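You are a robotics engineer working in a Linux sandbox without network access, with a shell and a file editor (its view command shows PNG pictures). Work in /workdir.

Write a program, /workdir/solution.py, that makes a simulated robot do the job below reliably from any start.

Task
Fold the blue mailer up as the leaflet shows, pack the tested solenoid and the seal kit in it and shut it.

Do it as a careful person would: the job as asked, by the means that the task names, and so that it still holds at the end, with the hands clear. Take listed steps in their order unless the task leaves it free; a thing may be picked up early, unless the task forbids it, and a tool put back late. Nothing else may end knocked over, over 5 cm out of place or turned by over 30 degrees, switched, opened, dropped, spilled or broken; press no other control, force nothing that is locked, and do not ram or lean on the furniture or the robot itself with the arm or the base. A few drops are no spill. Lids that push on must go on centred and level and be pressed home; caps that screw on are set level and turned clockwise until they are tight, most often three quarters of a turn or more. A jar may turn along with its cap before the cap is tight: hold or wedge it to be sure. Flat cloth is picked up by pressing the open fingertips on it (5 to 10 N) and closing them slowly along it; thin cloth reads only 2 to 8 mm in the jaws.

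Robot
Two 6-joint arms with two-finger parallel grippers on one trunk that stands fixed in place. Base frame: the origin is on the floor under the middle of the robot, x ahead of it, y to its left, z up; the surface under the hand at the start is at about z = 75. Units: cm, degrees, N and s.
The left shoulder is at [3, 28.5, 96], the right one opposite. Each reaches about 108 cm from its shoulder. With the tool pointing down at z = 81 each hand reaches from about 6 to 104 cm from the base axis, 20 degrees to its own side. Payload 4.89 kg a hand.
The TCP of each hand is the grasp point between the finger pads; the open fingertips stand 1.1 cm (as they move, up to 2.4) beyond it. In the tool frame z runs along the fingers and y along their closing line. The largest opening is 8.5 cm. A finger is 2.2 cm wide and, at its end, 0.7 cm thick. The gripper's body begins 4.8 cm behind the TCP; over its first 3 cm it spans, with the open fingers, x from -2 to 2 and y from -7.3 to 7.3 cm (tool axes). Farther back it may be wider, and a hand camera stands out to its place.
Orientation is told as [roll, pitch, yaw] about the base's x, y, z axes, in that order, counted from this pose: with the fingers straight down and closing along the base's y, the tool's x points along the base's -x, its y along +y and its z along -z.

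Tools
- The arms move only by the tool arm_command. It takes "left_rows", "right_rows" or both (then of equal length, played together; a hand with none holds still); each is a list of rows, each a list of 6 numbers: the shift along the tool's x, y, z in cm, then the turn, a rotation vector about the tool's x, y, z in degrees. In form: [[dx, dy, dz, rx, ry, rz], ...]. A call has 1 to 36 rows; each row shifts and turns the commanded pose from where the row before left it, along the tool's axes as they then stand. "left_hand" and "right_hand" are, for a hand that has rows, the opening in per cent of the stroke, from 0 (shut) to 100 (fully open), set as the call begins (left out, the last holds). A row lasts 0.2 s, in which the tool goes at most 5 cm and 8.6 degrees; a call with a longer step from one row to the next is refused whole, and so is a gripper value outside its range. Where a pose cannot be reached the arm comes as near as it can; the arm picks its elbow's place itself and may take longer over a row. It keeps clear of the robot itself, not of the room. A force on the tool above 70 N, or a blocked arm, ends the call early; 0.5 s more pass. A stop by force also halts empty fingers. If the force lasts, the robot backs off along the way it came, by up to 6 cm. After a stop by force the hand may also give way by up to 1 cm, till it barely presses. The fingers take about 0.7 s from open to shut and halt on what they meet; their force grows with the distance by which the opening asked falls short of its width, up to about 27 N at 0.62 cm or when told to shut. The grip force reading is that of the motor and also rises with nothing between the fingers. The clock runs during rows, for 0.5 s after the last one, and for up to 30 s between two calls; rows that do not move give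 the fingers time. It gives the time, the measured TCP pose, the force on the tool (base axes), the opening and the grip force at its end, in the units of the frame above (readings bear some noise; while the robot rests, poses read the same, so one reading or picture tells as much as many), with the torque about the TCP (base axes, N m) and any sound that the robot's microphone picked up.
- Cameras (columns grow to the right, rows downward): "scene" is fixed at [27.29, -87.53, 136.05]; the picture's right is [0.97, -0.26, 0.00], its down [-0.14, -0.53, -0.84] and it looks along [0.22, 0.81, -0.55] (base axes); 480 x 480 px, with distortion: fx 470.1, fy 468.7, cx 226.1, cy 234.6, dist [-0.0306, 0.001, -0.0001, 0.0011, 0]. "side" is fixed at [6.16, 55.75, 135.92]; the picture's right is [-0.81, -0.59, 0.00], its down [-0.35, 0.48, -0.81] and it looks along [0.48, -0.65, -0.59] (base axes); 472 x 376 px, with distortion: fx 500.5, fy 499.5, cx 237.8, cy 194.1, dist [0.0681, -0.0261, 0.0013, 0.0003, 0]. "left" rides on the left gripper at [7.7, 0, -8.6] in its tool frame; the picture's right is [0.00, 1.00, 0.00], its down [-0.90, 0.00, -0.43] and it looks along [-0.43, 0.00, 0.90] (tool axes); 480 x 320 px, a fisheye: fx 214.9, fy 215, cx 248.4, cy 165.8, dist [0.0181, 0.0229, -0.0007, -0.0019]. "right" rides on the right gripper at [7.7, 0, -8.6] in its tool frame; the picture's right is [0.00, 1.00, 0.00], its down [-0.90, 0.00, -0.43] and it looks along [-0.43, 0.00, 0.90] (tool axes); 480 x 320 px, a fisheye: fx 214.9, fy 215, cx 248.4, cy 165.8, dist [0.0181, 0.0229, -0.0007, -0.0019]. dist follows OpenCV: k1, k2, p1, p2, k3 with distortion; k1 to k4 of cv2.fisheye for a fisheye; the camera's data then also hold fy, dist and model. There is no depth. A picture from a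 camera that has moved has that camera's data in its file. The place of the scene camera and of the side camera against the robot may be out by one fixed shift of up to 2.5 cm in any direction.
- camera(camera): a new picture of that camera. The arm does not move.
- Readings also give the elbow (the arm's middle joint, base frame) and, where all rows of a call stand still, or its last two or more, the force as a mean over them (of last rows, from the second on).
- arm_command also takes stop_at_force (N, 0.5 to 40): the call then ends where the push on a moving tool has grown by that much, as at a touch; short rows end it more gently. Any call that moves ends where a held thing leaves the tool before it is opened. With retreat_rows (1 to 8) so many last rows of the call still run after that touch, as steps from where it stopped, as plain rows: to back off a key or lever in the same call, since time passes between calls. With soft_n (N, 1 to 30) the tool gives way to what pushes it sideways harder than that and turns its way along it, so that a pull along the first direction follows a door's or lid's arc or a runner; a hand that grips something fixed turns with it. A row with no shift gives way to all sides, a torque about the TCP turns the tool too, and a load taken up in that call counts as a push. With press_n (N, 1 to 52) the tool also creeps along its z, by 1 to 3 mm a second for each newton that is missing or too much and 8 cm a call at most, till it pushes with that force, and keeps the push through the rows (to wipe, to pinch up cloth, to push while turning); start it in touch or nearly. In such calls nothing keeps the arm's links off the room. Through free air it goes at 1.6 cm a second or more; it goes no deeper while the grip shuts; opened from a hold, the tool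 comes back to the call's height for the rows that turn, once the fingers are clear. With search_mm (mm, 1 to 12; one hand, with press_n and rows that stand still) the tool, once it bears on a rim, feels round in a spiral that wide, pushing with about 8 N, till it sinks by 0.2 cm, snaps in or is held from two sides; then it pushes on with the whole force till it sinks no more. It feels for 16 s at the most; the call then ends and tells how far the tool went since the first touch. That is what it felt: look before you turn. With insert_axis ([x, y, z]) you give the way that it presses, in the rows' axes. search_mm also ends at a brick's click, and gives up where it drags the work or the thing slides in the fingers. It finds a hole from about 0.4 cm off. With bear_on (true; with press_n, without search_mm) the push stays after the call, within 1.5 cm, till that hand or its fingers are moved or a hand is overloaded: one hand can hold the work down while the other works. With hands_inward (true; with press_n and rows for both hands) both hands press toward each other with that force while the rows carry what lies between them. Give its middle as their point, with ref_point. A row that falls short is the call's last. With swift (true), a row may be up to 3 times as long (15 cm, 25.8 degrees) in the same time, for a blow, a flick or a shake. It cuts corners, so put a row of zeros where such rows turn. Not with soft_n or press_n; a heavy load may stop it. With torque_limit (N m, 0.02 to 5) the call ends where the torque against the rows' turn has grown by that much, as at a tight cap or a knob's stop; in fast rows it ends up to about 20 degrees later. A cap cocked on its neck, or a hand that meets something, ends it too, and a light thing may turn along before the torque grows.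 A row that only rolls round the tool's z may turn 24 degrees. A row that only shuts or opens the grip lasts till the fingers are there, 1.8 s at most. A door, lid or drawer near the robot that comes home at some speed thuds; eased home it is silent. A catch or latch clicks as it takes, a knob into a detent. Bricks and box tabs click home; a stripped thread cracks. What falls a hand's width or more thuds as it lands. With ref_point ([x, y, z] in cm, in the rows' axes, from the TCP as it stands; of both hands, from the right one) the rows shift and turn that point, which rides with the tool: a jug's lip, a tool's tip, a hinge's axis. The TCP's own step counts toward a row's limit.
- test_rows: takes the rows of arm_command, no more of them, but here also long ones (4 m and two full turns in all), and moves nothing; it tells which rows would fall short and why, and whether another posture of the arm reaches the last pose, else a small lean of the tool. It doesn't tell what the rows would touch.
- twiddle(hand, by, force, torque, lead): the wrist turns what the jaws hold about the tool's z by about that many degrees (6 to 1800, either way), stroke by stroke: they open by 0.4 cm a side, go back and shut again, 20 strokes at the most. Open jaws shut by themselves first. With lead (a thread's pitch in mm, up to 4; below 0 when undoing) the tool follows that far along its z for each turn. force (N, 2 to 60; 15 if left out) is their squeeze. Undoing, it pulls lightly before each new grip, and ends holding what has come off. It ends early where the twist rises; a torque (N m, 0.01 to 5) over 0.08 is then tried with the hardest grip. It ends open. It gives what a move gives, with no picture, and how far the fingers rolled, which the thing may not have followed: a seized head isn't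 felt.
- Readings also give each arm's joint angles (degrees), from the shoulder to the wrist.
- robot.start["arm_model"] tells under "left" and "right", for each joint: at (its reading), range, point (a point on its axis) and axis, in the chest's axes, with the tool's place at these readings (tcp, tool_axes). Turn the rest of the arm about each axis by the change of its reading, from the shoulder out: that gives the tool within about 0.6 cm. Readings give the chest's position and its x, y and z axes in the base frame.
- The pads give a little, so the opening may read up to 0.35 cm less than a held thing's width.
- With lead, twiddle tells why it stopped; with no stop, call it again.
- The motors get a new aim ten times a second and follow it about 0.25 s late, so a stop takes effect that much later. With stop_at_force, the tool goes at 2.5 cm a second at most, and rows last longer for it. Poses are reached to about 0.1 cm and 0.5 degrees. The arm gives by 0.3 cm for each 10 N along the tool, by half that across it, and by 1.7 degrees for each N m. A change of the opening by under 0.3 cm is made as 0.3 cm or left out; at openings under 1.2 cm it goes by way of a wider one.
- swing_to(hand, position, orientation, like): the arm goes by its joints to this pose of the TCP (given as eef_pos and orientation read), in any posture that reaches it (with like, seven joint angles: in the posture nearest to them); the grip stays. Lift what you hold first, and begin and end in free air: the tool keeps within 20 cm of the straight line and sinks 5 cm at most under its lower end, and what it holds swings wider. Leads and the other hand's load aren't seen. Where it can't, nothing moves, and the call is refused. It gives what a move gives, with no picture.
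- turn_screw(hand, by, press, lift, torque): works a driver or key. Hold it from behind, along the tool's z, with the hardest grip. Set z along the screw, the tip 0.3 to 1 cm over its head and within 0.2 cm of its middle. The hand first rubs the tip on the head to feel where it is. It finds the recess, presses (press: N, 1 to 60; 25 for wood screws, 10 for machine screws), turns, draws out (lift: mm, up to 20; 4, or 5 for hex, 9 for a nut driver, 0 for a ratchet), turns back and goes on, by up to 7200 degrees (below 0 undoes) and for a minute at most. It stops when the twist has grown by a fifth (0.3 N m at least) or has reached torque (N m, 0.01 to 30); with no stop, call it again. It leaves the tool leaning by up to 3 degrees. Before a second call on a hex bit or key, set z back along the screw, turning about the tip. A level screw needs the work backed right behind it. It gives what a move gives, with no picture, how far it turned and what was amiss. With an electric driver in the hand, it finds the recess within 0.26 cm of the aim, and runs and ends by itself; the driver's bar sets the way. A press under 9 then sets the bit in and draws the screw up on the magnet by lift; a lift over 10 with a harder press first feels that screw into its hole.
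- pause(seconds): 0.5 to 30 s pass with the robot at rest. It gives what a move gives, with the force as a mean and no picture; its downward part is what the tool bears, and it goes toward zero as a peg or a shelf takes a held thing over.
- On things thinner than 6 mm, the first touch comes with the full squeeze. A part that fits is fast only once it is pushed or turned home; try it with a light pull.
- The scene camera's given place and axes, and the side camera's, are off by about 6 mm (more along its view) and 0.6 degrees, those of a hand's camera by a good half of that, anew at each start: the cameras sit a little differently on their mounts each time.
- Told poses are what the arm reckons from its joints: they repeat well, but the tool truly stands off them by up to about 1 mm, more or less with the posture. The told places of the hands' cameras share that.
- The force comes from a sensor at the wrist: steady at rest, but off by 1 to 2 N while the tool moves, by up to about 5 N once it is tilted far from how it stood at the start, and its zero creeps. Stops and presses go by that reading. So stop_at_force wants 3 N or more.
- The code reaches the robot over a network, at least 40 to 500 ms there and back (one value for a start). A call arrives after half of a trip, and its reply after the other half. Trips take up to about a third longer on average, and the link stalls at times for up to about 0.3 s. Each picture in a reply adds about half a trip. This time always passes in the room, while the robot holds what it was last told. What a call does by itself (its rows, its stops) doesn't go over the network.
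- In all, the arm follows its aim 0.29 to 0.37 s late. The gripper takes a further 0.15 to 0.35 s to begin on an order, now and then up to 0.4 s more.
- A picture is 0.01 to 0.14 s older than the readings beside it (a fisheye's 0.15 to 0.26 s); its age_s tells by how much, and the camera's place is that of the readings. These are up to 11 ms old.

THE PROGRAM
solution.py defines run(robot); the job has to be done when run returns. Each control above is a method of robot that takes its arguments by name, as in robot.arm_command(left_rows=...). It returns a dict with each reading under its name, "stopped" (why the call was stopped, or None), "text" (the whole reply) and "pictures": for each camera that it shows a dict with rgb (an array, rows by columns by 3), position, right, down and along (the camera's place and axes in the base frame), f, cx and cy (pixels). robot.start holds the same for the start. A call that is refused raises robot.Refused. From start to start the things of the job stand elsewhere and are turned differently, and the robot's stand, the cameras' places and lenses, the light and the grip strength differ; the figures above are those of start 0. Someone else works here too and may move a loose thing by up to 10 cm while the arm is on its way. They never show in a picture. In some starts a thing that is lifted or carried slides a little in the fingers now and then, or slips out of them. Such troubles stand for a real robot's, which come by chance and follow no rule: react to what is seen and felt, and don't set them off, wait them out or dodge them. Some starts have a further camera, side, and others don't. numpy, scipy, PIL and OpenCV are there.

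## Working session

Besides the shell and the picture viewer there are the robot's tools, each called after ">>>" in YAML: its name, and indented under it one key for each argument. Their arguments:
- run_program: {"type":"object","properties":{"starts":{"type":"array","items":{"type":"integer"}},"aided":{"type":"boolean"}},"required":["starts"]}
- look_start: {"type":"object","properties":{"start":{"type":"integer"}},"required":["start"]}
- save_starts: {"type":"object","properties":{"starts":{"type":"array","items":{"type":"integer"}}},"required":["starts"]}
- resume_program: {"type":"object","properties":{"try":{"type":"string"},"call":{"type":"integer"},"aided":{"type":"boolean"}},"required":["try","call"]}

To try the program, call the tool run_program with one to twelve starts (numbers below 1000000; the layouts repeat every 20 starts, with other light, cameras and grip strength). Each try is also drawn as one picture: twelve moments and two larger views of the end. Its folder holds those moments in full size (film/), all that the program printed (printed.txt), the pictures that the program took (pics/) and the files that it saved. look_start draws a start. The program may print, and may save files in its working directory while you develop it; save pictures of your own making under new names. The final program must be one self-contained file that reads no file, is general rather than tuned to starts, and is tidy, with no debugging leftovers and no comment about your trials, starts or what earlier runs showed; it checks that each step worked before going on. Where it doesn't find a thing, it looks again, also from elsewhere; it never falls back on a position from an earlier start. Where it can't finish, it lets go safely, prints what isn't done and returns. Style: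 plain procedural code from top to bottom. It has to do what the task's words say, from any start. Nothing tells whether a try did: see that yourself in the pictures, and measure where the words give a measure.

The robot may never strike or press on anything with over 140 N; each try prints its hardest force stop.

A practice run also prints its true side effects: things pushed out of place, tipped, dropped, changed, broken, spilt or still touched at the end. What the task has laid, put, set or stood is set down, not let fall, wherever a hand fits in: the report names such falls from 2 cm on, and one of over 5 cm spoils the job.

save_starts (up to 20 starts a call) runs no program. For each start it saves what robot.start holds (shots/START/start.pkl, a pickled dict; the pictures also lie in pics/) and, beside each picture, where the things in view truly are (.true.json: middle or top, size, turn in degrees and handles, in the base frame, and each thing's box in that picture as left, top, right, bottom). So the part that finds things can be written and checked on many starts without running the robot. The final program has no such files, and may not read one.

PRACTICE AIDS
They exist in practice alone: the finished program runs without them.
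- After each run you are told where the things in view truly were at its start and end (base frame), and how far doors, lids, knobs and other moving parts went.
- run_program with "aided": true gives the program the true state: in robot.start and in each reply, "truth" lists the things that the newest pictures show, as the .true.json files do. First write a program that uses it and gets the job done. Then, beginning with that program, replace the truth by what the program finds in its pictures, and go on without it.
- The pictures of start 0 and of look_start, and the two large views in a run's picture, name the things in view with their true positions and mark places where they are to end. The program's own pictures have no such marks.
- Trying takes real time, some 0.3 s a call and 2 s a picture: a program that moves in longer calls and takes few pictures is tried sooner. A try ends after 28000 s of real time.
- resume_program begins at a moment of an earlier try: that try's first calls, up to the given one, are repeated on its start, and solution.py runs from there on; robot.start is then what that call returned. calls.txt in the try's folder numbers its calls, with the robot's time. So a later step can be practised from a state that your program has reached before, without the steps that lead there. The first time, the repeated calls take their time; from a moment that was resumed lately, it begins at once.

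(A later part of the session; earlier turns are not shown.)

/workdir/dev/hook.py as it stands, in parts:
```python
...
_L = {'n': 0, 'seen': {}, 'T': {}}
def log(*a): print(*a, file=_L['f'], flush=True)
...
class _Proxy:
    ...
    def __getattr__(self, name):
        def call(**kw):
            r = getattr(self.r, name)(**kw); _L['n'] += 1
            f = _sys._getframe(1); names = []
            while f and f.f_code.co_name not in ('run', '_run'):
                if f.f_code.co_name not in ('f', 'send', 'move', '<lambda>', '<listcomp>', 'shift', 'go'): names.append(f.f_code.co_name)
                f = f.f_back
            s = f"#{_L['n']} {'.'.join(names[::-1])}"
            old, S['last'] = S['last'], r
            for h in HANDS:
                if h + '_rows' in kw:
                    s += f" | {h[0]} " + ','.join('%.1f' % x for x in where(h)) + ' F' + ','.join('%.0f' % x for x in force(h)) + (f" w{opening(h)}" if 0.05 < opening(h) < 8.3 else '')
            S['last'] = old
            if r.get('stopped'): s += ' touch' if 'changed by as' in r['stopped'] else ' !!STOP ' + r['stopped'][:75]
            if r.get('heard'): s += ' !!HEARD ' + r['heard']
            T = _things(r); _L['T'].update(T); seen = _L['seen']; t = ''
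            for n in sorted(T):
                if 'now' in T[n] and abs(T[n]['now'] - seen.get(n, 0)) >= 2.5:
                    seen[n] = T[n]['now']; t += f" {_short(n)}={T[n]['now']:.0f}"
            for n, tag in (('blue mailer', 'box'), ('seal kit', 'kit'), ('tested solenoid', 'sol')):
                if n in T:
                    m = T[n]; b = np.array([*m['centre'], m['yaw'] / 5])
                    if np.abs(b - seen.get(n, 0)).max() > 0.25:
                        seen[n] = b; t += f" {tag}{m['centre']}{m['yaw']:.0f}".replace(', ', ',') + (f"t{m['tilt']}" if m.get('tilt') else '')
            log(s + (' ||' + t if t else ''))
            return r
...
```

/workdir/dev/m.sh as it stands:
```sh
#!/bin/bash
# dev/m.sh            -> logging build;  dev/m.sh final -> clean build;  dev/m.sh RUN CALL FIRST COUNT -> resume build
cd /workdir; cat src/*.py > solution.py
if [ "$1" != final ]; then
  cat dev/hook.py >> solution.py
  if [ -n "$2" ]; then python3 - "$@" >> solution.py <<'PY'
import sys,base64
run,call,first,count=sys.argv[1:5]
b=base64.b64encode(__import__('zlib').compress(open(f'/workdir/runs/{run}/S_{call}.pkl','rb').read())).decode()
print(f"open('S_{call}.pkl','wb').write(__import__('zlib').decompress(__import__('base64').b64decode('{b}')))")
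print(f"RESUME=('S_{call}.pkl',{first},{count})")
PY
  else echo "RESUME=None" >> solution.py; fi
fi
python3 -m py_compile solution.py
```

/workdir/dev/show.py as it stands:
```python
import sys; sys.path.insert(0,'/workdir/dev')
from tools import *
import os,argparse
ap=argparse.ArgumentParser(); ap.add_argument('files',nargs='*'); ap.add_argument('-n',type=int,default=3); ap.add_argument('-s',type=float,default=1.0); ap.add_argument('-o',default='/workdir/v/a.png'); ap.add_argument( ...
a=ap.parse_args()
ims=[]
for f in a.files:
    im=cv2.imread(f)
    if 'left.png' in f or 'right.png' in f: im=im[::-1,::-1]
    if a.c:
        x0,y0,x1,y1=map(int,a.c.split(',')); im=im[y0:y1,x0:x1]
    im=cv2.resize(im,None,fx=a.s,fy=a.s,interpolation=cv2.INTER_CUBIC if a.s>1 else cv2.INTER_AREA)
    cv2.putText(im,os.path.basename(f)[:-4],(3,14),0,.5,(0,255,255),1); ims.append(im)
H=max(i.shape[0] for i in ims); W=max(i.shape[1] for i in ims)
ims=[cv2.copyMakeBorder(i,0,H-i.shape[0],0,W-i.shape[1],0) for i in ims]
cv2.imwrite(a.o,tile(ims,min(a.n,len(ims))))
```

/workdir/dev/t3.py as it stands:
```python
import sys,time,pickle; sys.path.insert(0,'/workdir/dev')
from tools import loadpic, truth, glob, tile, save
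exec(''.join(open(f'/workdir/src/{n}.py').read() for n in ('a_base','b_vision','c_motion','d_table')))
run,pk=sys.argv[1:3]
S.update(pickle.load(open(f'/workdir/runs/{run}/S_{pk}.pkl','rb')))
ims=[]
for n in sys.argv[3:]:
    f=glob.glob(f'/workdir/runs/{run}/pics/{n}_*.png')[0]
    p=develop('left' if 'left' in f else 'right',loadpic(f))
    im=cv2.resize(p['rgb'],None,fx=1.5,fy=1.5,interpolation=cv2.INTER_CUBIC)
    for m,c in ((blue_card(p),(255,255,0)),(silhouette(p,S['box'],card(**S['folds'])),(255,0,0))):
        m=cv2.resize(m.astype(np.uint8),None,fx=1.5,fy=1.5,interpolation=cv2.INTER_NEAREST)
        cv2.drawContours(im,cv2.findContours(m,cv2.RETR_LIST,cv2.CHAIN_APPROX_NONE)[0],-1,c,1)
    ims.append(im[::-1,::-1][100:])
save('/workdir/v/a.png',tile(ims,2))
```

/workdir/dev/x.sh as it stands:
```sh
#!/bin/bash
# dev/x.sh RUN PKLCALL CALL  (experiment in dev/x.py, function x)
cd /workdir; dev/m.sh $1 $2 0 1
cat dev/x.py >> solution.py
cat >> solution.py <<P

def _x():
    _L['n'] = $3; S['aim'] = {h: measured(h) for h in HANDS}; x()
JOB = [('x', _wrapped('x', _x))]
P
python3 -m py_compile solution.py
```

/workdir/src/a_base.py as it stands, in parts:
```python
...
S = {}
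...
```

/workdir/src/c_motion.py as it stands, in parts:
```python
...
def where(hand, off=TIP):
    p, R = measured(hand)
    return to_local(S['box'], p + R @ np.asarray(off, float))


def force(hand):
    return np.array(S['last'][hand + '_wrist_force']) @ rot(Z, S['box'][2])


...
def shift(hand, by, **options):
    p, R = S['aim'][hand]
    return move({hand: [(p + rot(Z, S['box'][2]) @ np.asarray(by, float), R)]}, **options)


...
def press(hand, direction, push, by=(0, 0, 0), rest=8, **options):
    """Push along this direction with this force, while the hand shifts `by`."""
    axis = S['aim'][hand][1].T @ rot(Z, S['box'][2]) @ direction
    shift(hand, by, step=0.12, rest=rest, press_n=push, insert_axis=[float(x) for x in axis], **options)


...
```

View /workdir/v/a.png

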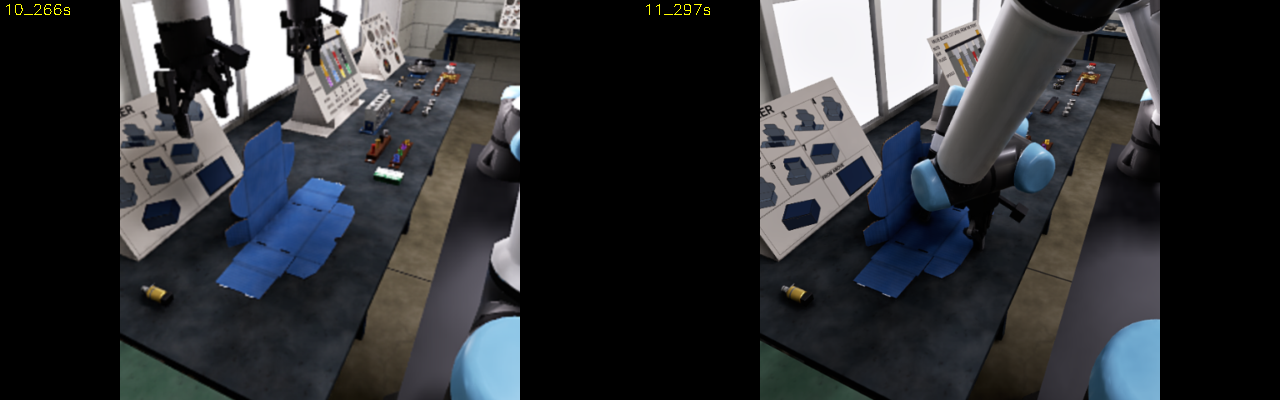

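```bash
cd /workdir; python3 - <<'E'
p='dev/hook.py'; s=open(p).read()
s=s.replace("""            S['last'] = old
""","""                elif name == 'arm_command' and np.linalg.norm(force(h)) > (40 if not r.get('stopped') or 'changed by as' in r['stopped'] or 'held thing' in r['stopped'] else 0) or _L.get('both') and name == 'arm_command':
                    s += f" | ({h[0]} " + ','.join('%.1f' % x for x in where(h)) + ' F' + ','.join('%.0f' % x for x in force(h)) + ')'
            S['last'] = old
""")
open(p,'w').write(s)
E
cat > dev/x.py <<'E'
def x():
    _L['both']=1
    shift('left',[0,0,0],rest=2)
    log(S['last']['left_joint angles'],S['last']['right_joint angles'])
    press('left',V,17)
    log(S['last']['text'][:900])
E
dev/x.sh 050_start2 118 128
```

```text
(no output)
```

>>> resume_program:
  try: "050_start2"
  call: 128
  aided: true

```text
start 2: the program ran to its end; ended at 300 s after 2 calls; force stops 0; side effects: post box is still touched; post box front is still touched; picture: runs/051_start2/film.png
truly, at the start (base frame, cm): blue mailer middle [42.0, 6.9, 75.1], turned -91.0 degrees; tested solenoid middle [53.3, 23.4, 76.2], turned -97.0 degrees; blue mailer inside top [42.4, 6.9, 75.3], turned -91.0 degrees; seal kit middle [46.3, -26.9, 75.9], turned 48.0 degrees; red spool middle [43.5, -40.1, 77.6], turned -90.0 degrees; blue mailer left inner wall middle [42.5, 26.6, 75.1], turned to 0.0 degrees (shut 90.0, open 0.0); blue mailer left lid wing middle [59.9, 17.1, 75.1], turned to 0.0 degrees (shut 90.0, open 0.0); blue mailer left back ear middle [51.1, 18.2, 75.1], turned to 0.0 degrees (shut 90.0, open 0.0); blue mailer left wall top middle [42.4, 23.1, 75.1], turned to 0.0 degrees (shut 90.0, open 0.0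); gold spool middle [43.5, -44.7, 77.5], turned -90.0 degrees; blue mailer right lid wing middle [59.5, -4.1, 75.1], turned to 0.0 degrees (shut 90.0, open 0.0); blue mailer left outer wall middle [42.3, 19.5, 75.1], turned to -0.0 degrees (shut 90.0, open 0.0); blue mailer right inner wall middle [41.6, -12.8, 75.1], turned to 0.0 degrees (shut 90.0, open 0.0); blue mailer right back ear middle [50.6, -4.8, 75.1], turned to 0.0 degrees (shut 90.0, open 0.0); black spool middle [43.5, -49.3, 77.4], turned -90.0 degrees; blue spring middle [36.0, -40.1, 76.7], turned -90.0 degrees
truly, at the end (base frame, cm): blue mailer middle [50.5, 2.0, 75.1], turned -91.0 degrees; tested solenoid middle [62.6, 33.0, 76.2], turned -90.0 degrees; blue mailer inside top [50.9, 2.0, 75.3], turned -91.0 degrees; seal kit middle [35.6, -30.0, 75.9], turned 0.0 degrees; blue mailer back wall middle [56.3, 2.0, 78.4], turned to 87.0 degrees (shut 90.0, open 0.0); blue mailer front wall middle [41.6, 2.1, 75.1], turned to 0.0 degrees (shut 90.0, open 0.0); blue mailer left front ear middle [41.8, 13.6, 75.2], turned to 0.1 degrees (shut 90.0, open 0.0); blue mailer lid middle [56.7, 2.0, 87.1], turned to 0.6 degrees (shut 90.0, open 0.0); blue mailer right back ear middle [57.7, -9.0, 78.2], turned to -38.4 degrees (shut 90.0, open 0.0); blue mailer right outer wall middle [50.3, -10.6, 75.2], turned to 0.8 degrees (shut 90.0, open 0.0); blue mailer right lid wing middle [56.6, -8.6, 87.1], turned to 0.1 degrees (shut 90.0, open 0.0); blue mailer left back ear middle [58.0, 12.9, 78.2], turned to -38.4 degrees (shut 90.0, open 0.0); blue mailer right front ear middle [41.6, -9.4, 75.2], turned to 0.3 degrees (shut 90.0, open 0.0); blue mailer right wall top middle [50.3, -14.2, 75.2],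 turned to -0.5 degrees (shut 90.0, open 0.0); blue mailer left outer wall middle [50.6, 14.6, 75.2], turned to 0.1 degrees (shut 90.0, open 0.0); blue mailer left lid wing middle [56.8, 12.6, 87.1], turned to 0.1 degrees (shut 90.0, open 0.0)
truly, parts that move: blue mailer left inner wall turns from 90 (shut) to 0 (open) degrees: 0 at the start, 0 to 0 on the way, 0 at the end; blue mailer left lid wing turns from 90 (shut) to 0 (open) degrees: 0 at the start, 0 to 0.1 on the way, 0.1 at the end; blue mailer left back ear turns from 90 (shut) to 0 (open) degrees: 0 at the start, -78.5 to 0.1 on the way, -38.4 at the end; blue mailer left wall top turns from 90 (shut) to 0 (open) degrees: 0 at the start, 0 to 0.2 on the way, 0.2 at the end; blue mailer right lid wing turns from 90 (shut) to 0 (open) degrees: 0 at the start, 0 to 0.1 on the way, 0.1 at the end; blue mailer left outer wall turns from 90 (shut) to 0 (open) degrees: -0 at the start, -0 to 0.2 on the way, 0.1 at the end; blue mailer right inner wall turns from 90 (shut) to 0 (open) degrees: 0 at the start, 0 to 0.7 on the way, 0.5 at the end; blue mailer right back ear turns from 90 (shut) to 0 (open) degrees: 0 at the start, -78.5 to 0.1 on the way, -38.4 at the end
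The mailer is folded, packed and shut.
```

```bash
cd /workdir; cat runs/051*/log.txt | cut -c1-400
```

```text
== x 118
#129 _x.x | l -2.5,-13.1,0.0 F1,-1,0 | (r 1.0,2.6,0.5 F3,-4,31) || BW=87 LBE=-38 RBE=-38 box[50.1,2.0,75.1]-90 kit[35.6,-30.0,75.9]0 sol[62.6,33.0,76.2]-90
[34.5, 22.8, 0.0, 126.2, 148.9, 89.8, 34.8] [24.3, 34.0, 0.0, 116.7, 168.1, 75.6, 26.2]
#130 _x.x.press | l -2.7,-12.7,0.0 F-4,-17,4 | (r 1.0,2.9,0.5 F3,1,31) || box[50.5,2.0,75.1]-91
t: 299.8
left_eef_pos: [37.29, 4.58, 77.41]
left_orientation: [0.4, 1.2, 0.2]
left_wrist_force: [-16.9, 3.6, 3.7]
left_mean force: [-13.24, 1.53, 2.79]
left_moment: [0.08, 0.24, 0.03]
left_grip_width: 0.0
left_finger_force: 32.7
left_joint angles: [33.9, 23.2, 0.0, 125.0, 146.9, 89.6, 34.2]
left_elbow: [19.5, 32.09, 135.1]
right_eef_pos: [52.47, 0.16, 77.71]
right_orientation: [20.5, -10.0, -1.5]
right_wrist_force: [1.5, -3.0, 31.1]
right_mean force: [-0.33, -2.86, 31.07]
right_still pressing with: 32
right_moment: [0.13, 0.03, -0.04]
right_grip_width: 0.0
right_finger_force: 28.4
right_joint angles: [24.2, 34.2, 0.0, 116.6, 168.6, 75.8, 26.2]
right_elbow: [27.51, -31.6, 131.09]
left joints allow a turn about the tool's z of: [200.0, -140.0]
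chest position: [-0.08, -0.01, 96.0]
chest axes: [[1.0, 0.0, 0.0009], [0.0, 1.0, 0.0], [-0.0009, 0.0, 1.0]]
```

```bash
cd /workdir; ls runs/050_start0/pics/*.png | tail -26 | xargs -n1 basename | tr '\n' ' '; python3 dev/t3.py 050_start0 269 $(ls runs/050_start0/pics/*.png | tail -12 | xargs -n1 basename | cut -d_ -f1 | sed -n '1p;2p;7p;8p')
```

```text
016_left.png 017_right.png 020_right.png 039_left.png 071_left.png 072_right.png 133_left.png 134_right.png 149_left.png 150_right.png 193_left.png 194_right.png 234_left.png 235_right.png 317_left.png 318_right.png 320_right.png 335_left.png 336_right.png 338_left.png 353_left.png 354_right.png 380_left.png 381_right.png 407_left.png 408_right.png 
```

View /workdir/v/a.png

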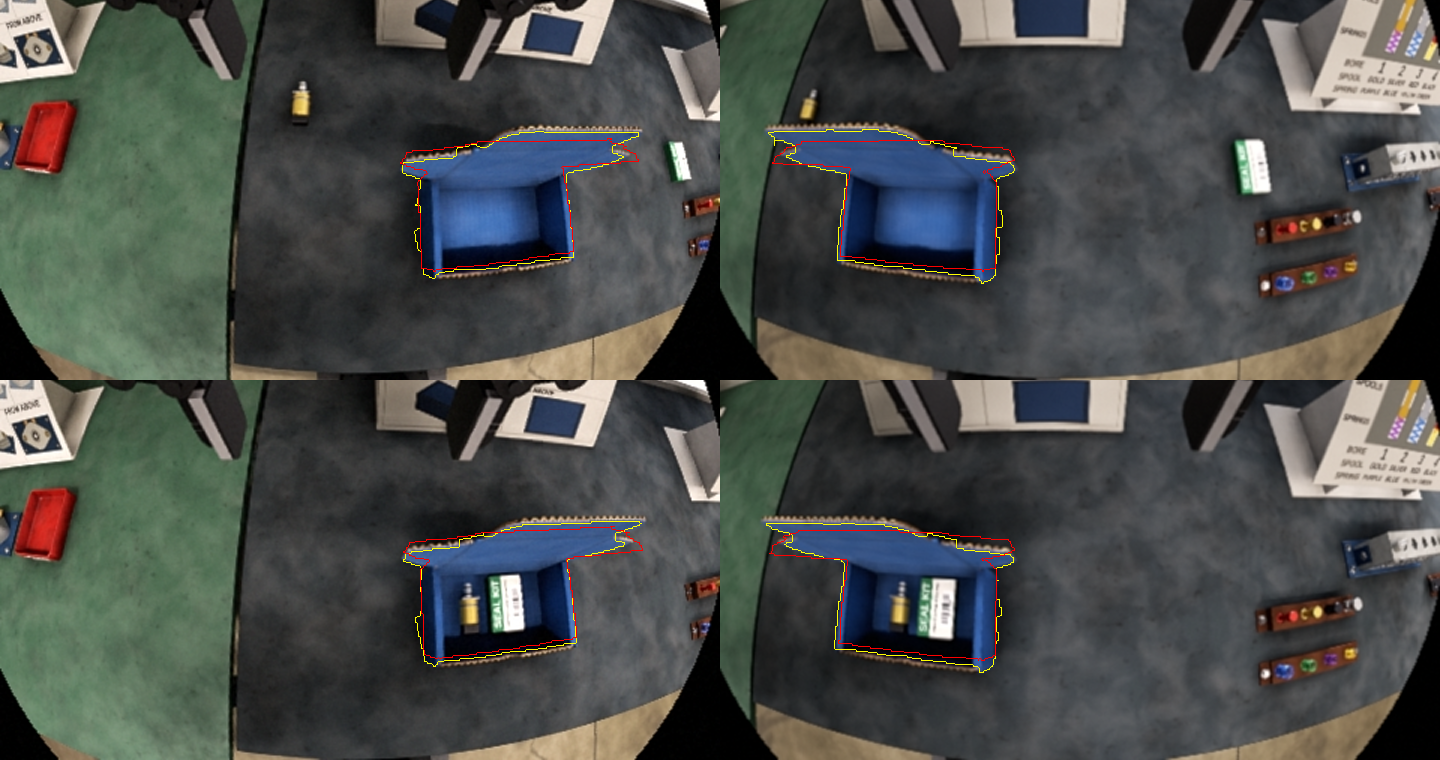

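```bash
cd /workdir; python3 dev/show.py -n 4 -s 2.0 -c 130,60,370,260 runs/050_start0/pics/{193_left,234_left,380_left,407_left}.png -o v/b.png;  python3 dev/show.py -n 4 -s 2.0 -c 0,60,240,260 runs/050_start0/pics/{194_right,235_right,381_right,408_right}.png -o v/c.png; python3 dev/show.py -n 4 -s 2.0 -c 230,60,470,260 runs/050_start0/pics/{193_left,234_left,380_left,407_left}.png -o v/b.png; python3 -c "
import cv2,numpy as np
cv2.imwrite('v/a.png',np.vstack([cv2.imread('v/b.png'),cv2.imread('v/c.png')]))"
```

```text
(no output)
```

View /workdir/v/a.png

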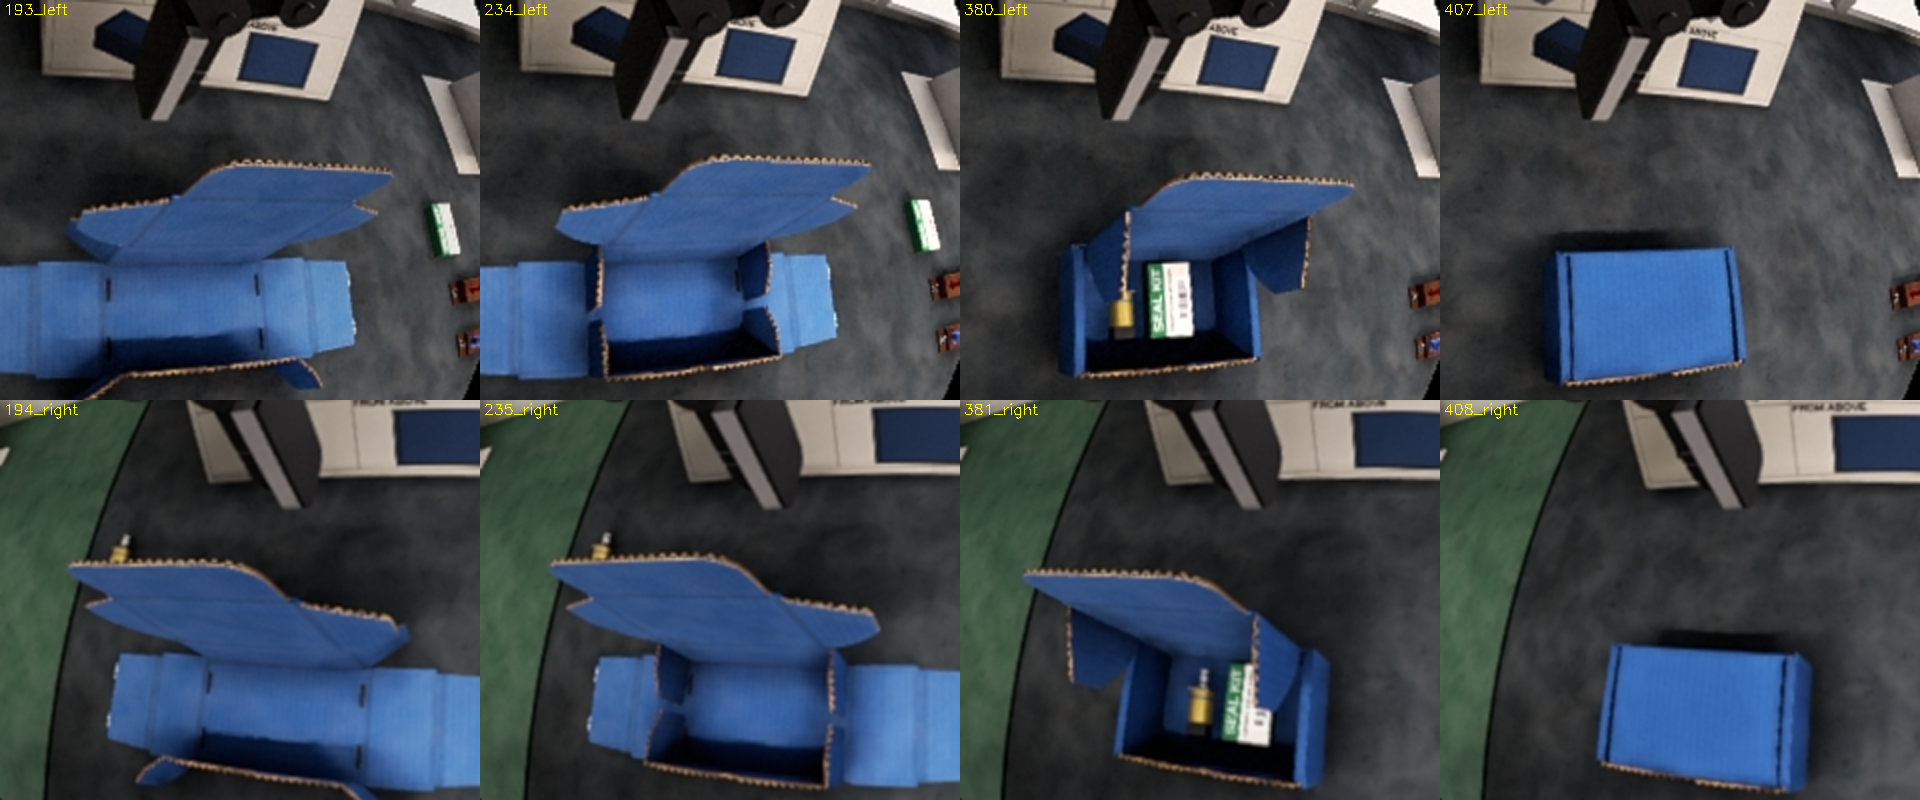

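```bash
cd /workdir; ls; wc -l src/*.py dev/*; cat src/a_base.py src/b_vision.py
```

```text
__pycache__
dev
pics
runs
shots
solution.py
src
start0
v
   65 src/a_base.py
  255 src/b_vision.py
  207 src/c_motion.py
  189 src/d_table.py
  378 src/e_fold.py
   30 src/f_run.py
    2 dev/b.sh
   77 dev/hook.py
   14 dev/l.sh
    2 dev/last.sh
  168 dev/lib.py
   15 dev/m.sh
   20 dev/s.sh
   16 dev/show.py
  341 dev/stages.py
   15 dev/t1.py
   14 dev/t2.py
   15 dev/t3.py
   42 dev/tools.py
    6 dev/x.py
   11 dev/x.sh
   16 dev/x1.py
   25 dev/x2.py
   17 dev/x3.py
   23 dev/x4.py
   10 dev/x5.py
    5 dev/x6.py
    8 dev/x7.py
 1986 total
"""Fold the blue mailer, pack the solenoid and the seal kit in it, and shut it.

Mailer frame: the origin is on the table under the middle of the mailer's floor, u runs along the floor's
long side, v toward the lid, z up. The mailer is worked on with its lid away from the robot, so u points
to the robot's right. Units are cm, degrees and N.
"""
import re

import cv2
import numpy as np
from scipy.ndimage import binary_fill_holes, map_coordinates
from scipy.optimize import least_squares
from scipy.spatial.transform import Rotation

TABLE = 75.0
U, V, Z = np.eye(3)
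DOWN = np.diag([-1.0, 1.0, -1.0])
HANDS = ('left', 'right')
SIDE = {'left': -1, 'right': 1}
OTHER = {'left': 'right', 'right': 'left'}
OPEN = 8.5
TIP = (0, 0, 2.4)

S = {}


class Setback(Exception):
    """A step did not do what it should."""


# ---------------------------------------------------------------- geometry

def unit(v):
    return np.asarray(v, float) / np.linalg.norm(v)


def rot(axis, angle):
    return Rotation.from_rotvec(unit(axis) * np.radians(angle)).as_matrix()


def wrap(angle, period=360.0):
    return (angle + period / 2) % period - period / 2


def heading(v):
    return np.degrees(np.arctan2(v[1], v[0]))


def span(a, b, by=4):
    return np.linspace(a, b, max(2, int(np.ceil(abs(b - a) / by)) + 1))


def swing(hinge, out, angle, radius, side=0.0, up=Z):
    """A point on a panel that has turned by this angle from `out` toward `up`, `side` off its plane."""
    a = np.radians(angle)
    return hinge + radius * (np.cos(a) * out + np.sin(a) * up) + side * (np.cos(a) * up - np.sin(a) * out)


def to_base(place, points):
    """Points of a thing that lies on the table at place = (x, y, yaw), in the base frame."""
    return np.asarray(points, float) @ rot(Z, place[2]).T + [place[0], place[1], TABLE]


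def to_local(place, points):
    return (np.asarray(points, float) - [place[0], place[1], TABLE]) @ rot(Z, place[2])


# ---------------------------------------------------------------- pictures

def project(pic, points):
    """Pixels of base-frame points in a hand camera's fisheye picture."""
    d = np.asarray(points, float) - pic['position']
    x, y, z = d @ pic['right'], d @ pic['down'], d @ pic['along']
    r = np.hypot(x, y) + 1e-9
    angle = np.arctan2(r, z)
    scale = angle * np.polyval([*pic['dist'][3::-1], 1], angle ** 2) / r
    return np.stack([pic['f'] * scale * x + pic['cx'], pic['fy'] * scale * y + pic['cy']], -1)


def remounted(pic, error):
    """A picture with its camera shifted (cm) and turned (degrees) along its own axes."""
    axes = np.column_stack([pic['right'], pic['down'], pic['along']])
    right, down, along = (axes @ Rotation.from_rotvec(error[3:], degrees=True).as_matrix()).T
    return {**pic, 'position': pic['position'] + axes @ error[:3], 'right': right, 'down': down, 'along': along}


def greenness(tone):
    return cv2.GaussianBlur(tone[..., 1] - (tone[..., 0] + tone[..., 2]) / 2, (0, 0), 1.5)


def develop(hand, pic):
    """Add to a picture the part that the fingers leave clear, and its colours as logarithms against the table's."""
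    pic = remounted({k: np.asarray(v) for k, v in pic.items()}, S.get((hand, 'mount'), np.zeros(6)))
    pic['hand'] = hand
    rows, cols = np.indices(pic['rgb'].shape[:2])
    x, y = (cols - pic['cx']) / pic['f'], (rows - pic['cy']) / pic['fy']
    angle = np.hypot(x, y) + 1e-9
    pic['clear'] = (angle < 1.08) & (y * np.tan(np.minimum(angle, 1.5)) / angle < 0.09) & (rows > 1)
    tone = np.log(cv2.GaussianBlur(pic['rgb'].astype(np.float32), (0, 0), 0.7) + 8)
    if (hand, 'cast') not in S:
        grey = pic['clear'] & (np.ptp(tone, axis=2) < 0.45) & (pic['rgb'].max(2) < 200)
        green = greenness(tone)
        grey &= green < np.percentile(green[grey], 15) + 0.08
        S[hand, 'cast'] = np.median((tone - tone.mean(2, keepdims=True))[grey], axis=0)
    tone -= S[hand, 'cast']
    grey = pic['clear'] & (np.ptp(tone, axis=2) < 0.15)
    pic['tone'] = tone - np.median(tone[grey])
    blue = (tone[..., 2] - tone[..., 0] > 0.4) & (tone[..., 2] - tone[..., 1] > 0.1) & pic['clear']
    pic['blue'] = cv2.morphologyEx(blue.astype(np.uint8), cv2.MORPH_CLOSE, np.ones((5, 5), np.uint8))
    return pic


def grid(x0, x1, y0, y1, cell):
    return np.stack(np.meshgrid(np.arange(x0, x1, cell), np.arange(y0, y1, cell), indexing='ij'), -1)


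def from_above(pic, cells, height):
    """A picture's colours at these cells of a level plane, and which of the cells it shows."""
    pixels = project(pic, np.dstack([cells, np.full(cells.shape[:2], TABLE + height)])).astype(np.float32)
    return (cv2.remap(pic['tone'], pixels, None, cv2.INTER_LINEAR),
            cv2.remap(pic['clear'].astype(np.uint8), pixels, None, cv2.INTER_NEAREST) > 0)


# ---------------------------------------------------------------- finding the mailer

def panel(corners):
    """The rim of a flat panel as points about a centimetre apart."""
    corners = np.array(corners, float)
    rim = np.vstack([np.linspace(a, b, int(np.linalg.norm(b - a)) + 1, endpoint=False)
                     for a, b in zip(corners, np.roll(corners, -1, 0))])
    return np.column_stack([rim, np.full(len(rim), 0.25)])


FLOOR = panel([(-9.33, -5.65), (9.33, -5.65), (9.33, 5.65), (-9.33, 5.65)])
WALL = panel([(-9, 5.65), (9, 5.65), (9, 12.12), (-9, 12.12)])
EAR = panel([(9, 5.8), (14.05, 5.8), (14.05, 10.6), (11.6, 11.9), (9, 11.9)])
OUTER = panel([(9.33, -5.65), (15.83, -5.65), (15.83, 5.65), (9.33, 5.65)])
INNER = panel([(15.83, -5.3), (22.9, -4.95), (22.9, 4.95), (15.83, 5.3)])
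LID = panel([(-8.23, 12.12), (8.23, 12.12), (8.23, 23.11), (-8.23, 23.11)])
WING = panel([(8.23, 12.5), (9.7, 12.95), (11.5, 14.35), (13.5, 17.1), (13.5, 20.5), (8.23, 22.5)])
FLAP = panel([(-7.6, 23.11), (7.6, 23.11), (7.6, 27.4), (6.3, 28.95), (-6.3, 28.95), (-7.6, 27.4)])


def card(back=0, front=0, ears=0, left=0, right=0, wings=0, lid=0, flap=0):
    """The mailer's panels with its creases at these angles; a side that is up is taken to be rolled over."""
    def bent(points, axis, at, angle):
        hinge = np.array([at * (axis is V), at * (axis is U), 0.15])
        return (points - hinge) @ rot(U if axis is U else -V, angle).T + hinge

    def both(points):
        return [points, points * [-1, 1, 1]]

    wall = [WALL] + both(bent(EAR, V, 9, ears))
    top = [LID, bent(FLAP, U, 23.11, flap)] + both(bent(WING, V, 8.23, wings))
    panels = [FLOOR] + [bent(p, U, 5.65, front) * [1, -1, 1] for p in wall]
    panels += [bent(p, U, 5.65, back) for p in wall + [bent(p, U, 12.12, lid) for p in top]]
    for sign, angle in ((-1, left), (1, right)):
        side = [bent(OUTER, V, 9.33, angle) + [0.2, 0, 0.2]] if angle else [OUTER, INNER]
        panels += [p * [sign, 1, 1] for p in side]
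    return panels


def silhouette(pic, place, panels):
    mask = np.zeros(pic['clear'].shape, np.uint8)
    pixels = np.round(project(pic, to_base(place, np.vstack(panels))) * 16).astype(np.int32)
    for rim in np.split(pixels, np.cumsum([len(p) for p in panels])[:-1]):
        cv2.fillPoly(mask, [rim], 1, shift=4)
    return mask


def blue_card(pic):
    """The mailer in a picture: the large blue parts, with the deep shade and whatever else they enclose."""
    _, labels, stats, _ = cv2.connectedComponentsWithStats(pic['blue'])
    areas = stats[:, cv2.CC_STAT_AREA] * (np.arange(len(stats)) > 0)
    mask = (areas >= max(0.35 * areas.max(), 1))[labels].astype(np.uint8)
    if mask.any():
        hull = cv2.fillConvexPoly(np.zeros_like(mask), cv2.convexHull(cv2.findNonZero(mask)), 1)
        mask = cv2.morphologyEx(mask | hull & (pic['tone'].mean(2) < -0.85), cv2.MORPH_CLOSE, np.ones((5, 5), np.uint8))
    return binary_fill_holes(mask) & pic['clear']


def overlap(pics, masks, place, panels):
    drawn = [(silhouette(p, place, panels) > 0) & p['clear'] for p in pics]
    return sum((d & m).sum() for d, m in zip(drawn, masks)) / max(1, sum((d | m).sum() for d, m in zip(drawn, masks)))


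def search_mailer(pics, masks, panels):
    """Rough places of the mailer, best first: at every turn its outline is slid onto the middle of the blue."""
    def middle(pic, mask):
        m = cv2.moments(mask.astype(np.uint8))
        return np.array([m['m10'], m['m01']]) / max(m['m00'], 1)

    pic, mask = max(zip(pics, masks), key=lambda both: both[1].sum())
    cells = grid(15, 100, -60, 60, 1.0).reshape(-1, 2)
    pixels = project(pic, np.column_stack([cells, np.full(len(cells), TABLE)]))
    def on_table(pixel):
        return cells[np.argmin(np.linalg.norm(pixels - pixel, axis=1))]

    target, places = on_table(middle(pic, mask)), []
    for yaw in range(0, 360, 8):
        place = np.array([*(target - (rot(Z, yaw) @ np.vstack(panels).mean(0))[:2]), yaw])
        for _ in range(4):
            drawn = (silhouette(pic, place, panels) > 0) & pic['clear']
            if drawn.any():
                place[:2] += target - on_table(middle(pic, drawn))
        places.append(place)
    return sorted(places, key=lambda place: -overlap(pics, masks, place, panels))


def fit_outline(pics, masks, view, first, weights):
    """Vary x from `first` till the outline that view(x) = (pictures, place, panels) gives lies on the blue's rim."""
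    def sample(image, pic, place, points):
        return map_coordinates(image, project(pic, to_base(place, points))[:, ::-1].T, order=1)

    def depth(mask):
        return cv2.distanceTransform(mask.astype(np.uint8), cv2.DIST_L2, 5)

    fields = [depth(~m & p['clear']) - depth(m | ~p['clear']) for p, m in zip(pics, masks)]
    x = np.array([*first, *[0.0] * len(pics)])
    for scale in (6, 2.5, 1, 1):
        pics, place, panels = view(x)
        points = np.vstack(panels)
        rims = [(sample(depth(silhouette(p, place, panels)), p, place, points) < 1.6)
                & (sample(depth(p['clear']), p, place, points) > 2 + 2 * scale) for p in pics]

        def misfit(x):
            pics, place, panels = view(x)
            points, blurs = np.vstack(panels), x[len(first):]
            gaps = np.concatenate([sample(f, p, place, points[rim]) + blur
                                   for f, p, rim, blur in zip(fields, pics, rims, blurs)])
            gaps = np.sign(gaps) * scale * np.sqrt(np.log1p((gaps / scale) ** 2))
            return np.concatenate([gaps, (x[:len(first)] - first) * weights, blurs])

        x = least_squares(misfit, x, max_nfev=12).x
    return x[:len(first)]


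def fit_mailer(pics, masks, place, folds, loose=()):
    """The mailer's place, the angles of its `loose` creases, and how well it then overlaps the blue."""
    def view(x):
        return pics, x[:3], card(**{**folds, **dict(zip(loose, x[3:]))})

    x = fit_outline(pics, masks, view, np.array([*place, *(folds[name] for name in loose)], float),
                    [0, 0, 0] + [0.15] * len(loose))
    return np.array([x[0], x[1], wrap(x[2])]), dict(zip(loose, x[3:])), overlap(pics, masks, *view(x)[1:])


def calibrate(pics, place):
    """Find how the hand cameras sit on their mounts from several views of the flat blank."""
    panels = card()

    def view(x):
        return [remounted(p, x[3:9] if p['hand'] == 'left' else x[9:15]) for p in pics], x[:3], panels

    x = fit_outline(pics, [blue_card(p) for p in pics], view, np.array([*place, *np.zeros(12)]), [0, 0, 0] + [5] * 12)
    for hand, error in zip(HANDS, (x[3:9], x[9:15])):
        S[hand, 'mount'] = S.get((hand, 'mount'), 0) + error
    return view(x)[:2]


def find_mailer(pics, folds, expected=None, loose=()):
    masks = [blue_card(p) for p in pics]
    fits = [] if expected is None else [fit_mailer(pics, masks, expected, folds, loose)]
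    if not fits or fits[0][2] < 0.88:
        fits += [fit_mailer(pics, masks, place, folds, loose) for place in search_mailer(pics, masks, card(**folds))[:3]]
    return max(fits, key=lambda fit: fit[2])


# ---------------------------------------------------------------- finding the things to pack

# A thing's looks are patches (from, to along it; from, to across it; colour against the table's).
THINGS = {
    'seal kit': dict(hand='right', length=7.5, width=4.8, top=1.8, slot=2.0, looks=[
        (-3.75, 3.75, -2.4, 0.6, (1.1, 1.1, 1.05)), (-3.75, 3.75, 0.6, 2.4, (0.4, 0.95, 0.55))]),
    'solenoid': dict(hand='left', length=6.6, width=2.4, top=1.5, slot=-3.3, looks=[
        (-3.3, -2.4, -1.0, 1.0, (-0.3, -0.3, -0.3)), (-2.4, 0.9, -1.2, 1.2, (1.0, 0.8, -0.1)),
        (0.9, 3.3, -0.5, 0.5, (0.8, 0.8, 0.75))]),
}


def likeness(name, yaw, cell):
    """How a thing that lies at this turn looks from above, with a margin of table round it."""
    thing = THINGS[name]
    half = cell * round((np.hypot(thing['length'], thing['width']) / 2 + 0.5) / cell)
    along, across = (grid(-half, half + cell / 2, -half, half + cell / 2, cell) @ rot(Z, yaw)[:2, :2]).transpose(2, 0, 1)
    image = np.zeros((*along.shape, 3), np.float32)
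    for a, b, c, d, colour in thing['looks']:
        inside = np.minimum.reduce([along - a, b - along, across - c, d - across])
        image += np.clip(inside / (1.5 * cell) + 0.5, 0, 1)[..., None] * np.float32(colour)
    return image


def stressed(tone):
    """Colour counts for more than brightness, which shadows and sheen change."""
    light = tone.mean(2, keepdims=True)
    return (light + 2.5 * (tone - light)).astype(np.float32)


def match_thing(pic, name, cells, yaws):
    cell = cells[1, 0, 0] - cells[0, 0, 0]
    tone, shown = from_above(pic, cells, THINGS[name]['top'])
    tone[~shown | (tone[..., 2] - tone[..., 0] > 0.35) & (tone[..., 2] > tone[..., 1])] = 0
    tone = stressed(tone) + np.random.default_rng(0).normal(0, 0.03, tone.shape).astype(np.float32)
    best = (0.0, np.zeros(3))
    for yaw in yaws:
        image = stressed(likeness(name, yaw, cell))
        _, score, _, (col, row) = cv2.minMaxLoc(cv2.matchTemplate(tone, image, cv2.TM_CCOEFF_NORMED))
        if score > best[0]:
            best = (score, np.array([*cells[row + len(image) // 2, col + len(image) // 2], wrap(yaw)]))
    return best


def find_thing(pics, name, near=None):
    """The best match of a thing in these pictures, as its score and its place."""
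    area = (20, 92, -60, 60) if near is None else (near[0] - 18, near[0] + 18, near[1] - 18, near[1] + 18)
    found = []
    for pic in pics:
        _, (x, y, yaw) = match_thing(pic, name, grid(*area, 0.4), range(0, 360, 12))
        found.append(match_thing(pic, name, grid(x - 6.5, x + 6.5, y - 6.5, y + 6.5, 0.15), yaw + np.arange(-10, 11, 2)))
    return max(found, key=lambda both: both[0])
```

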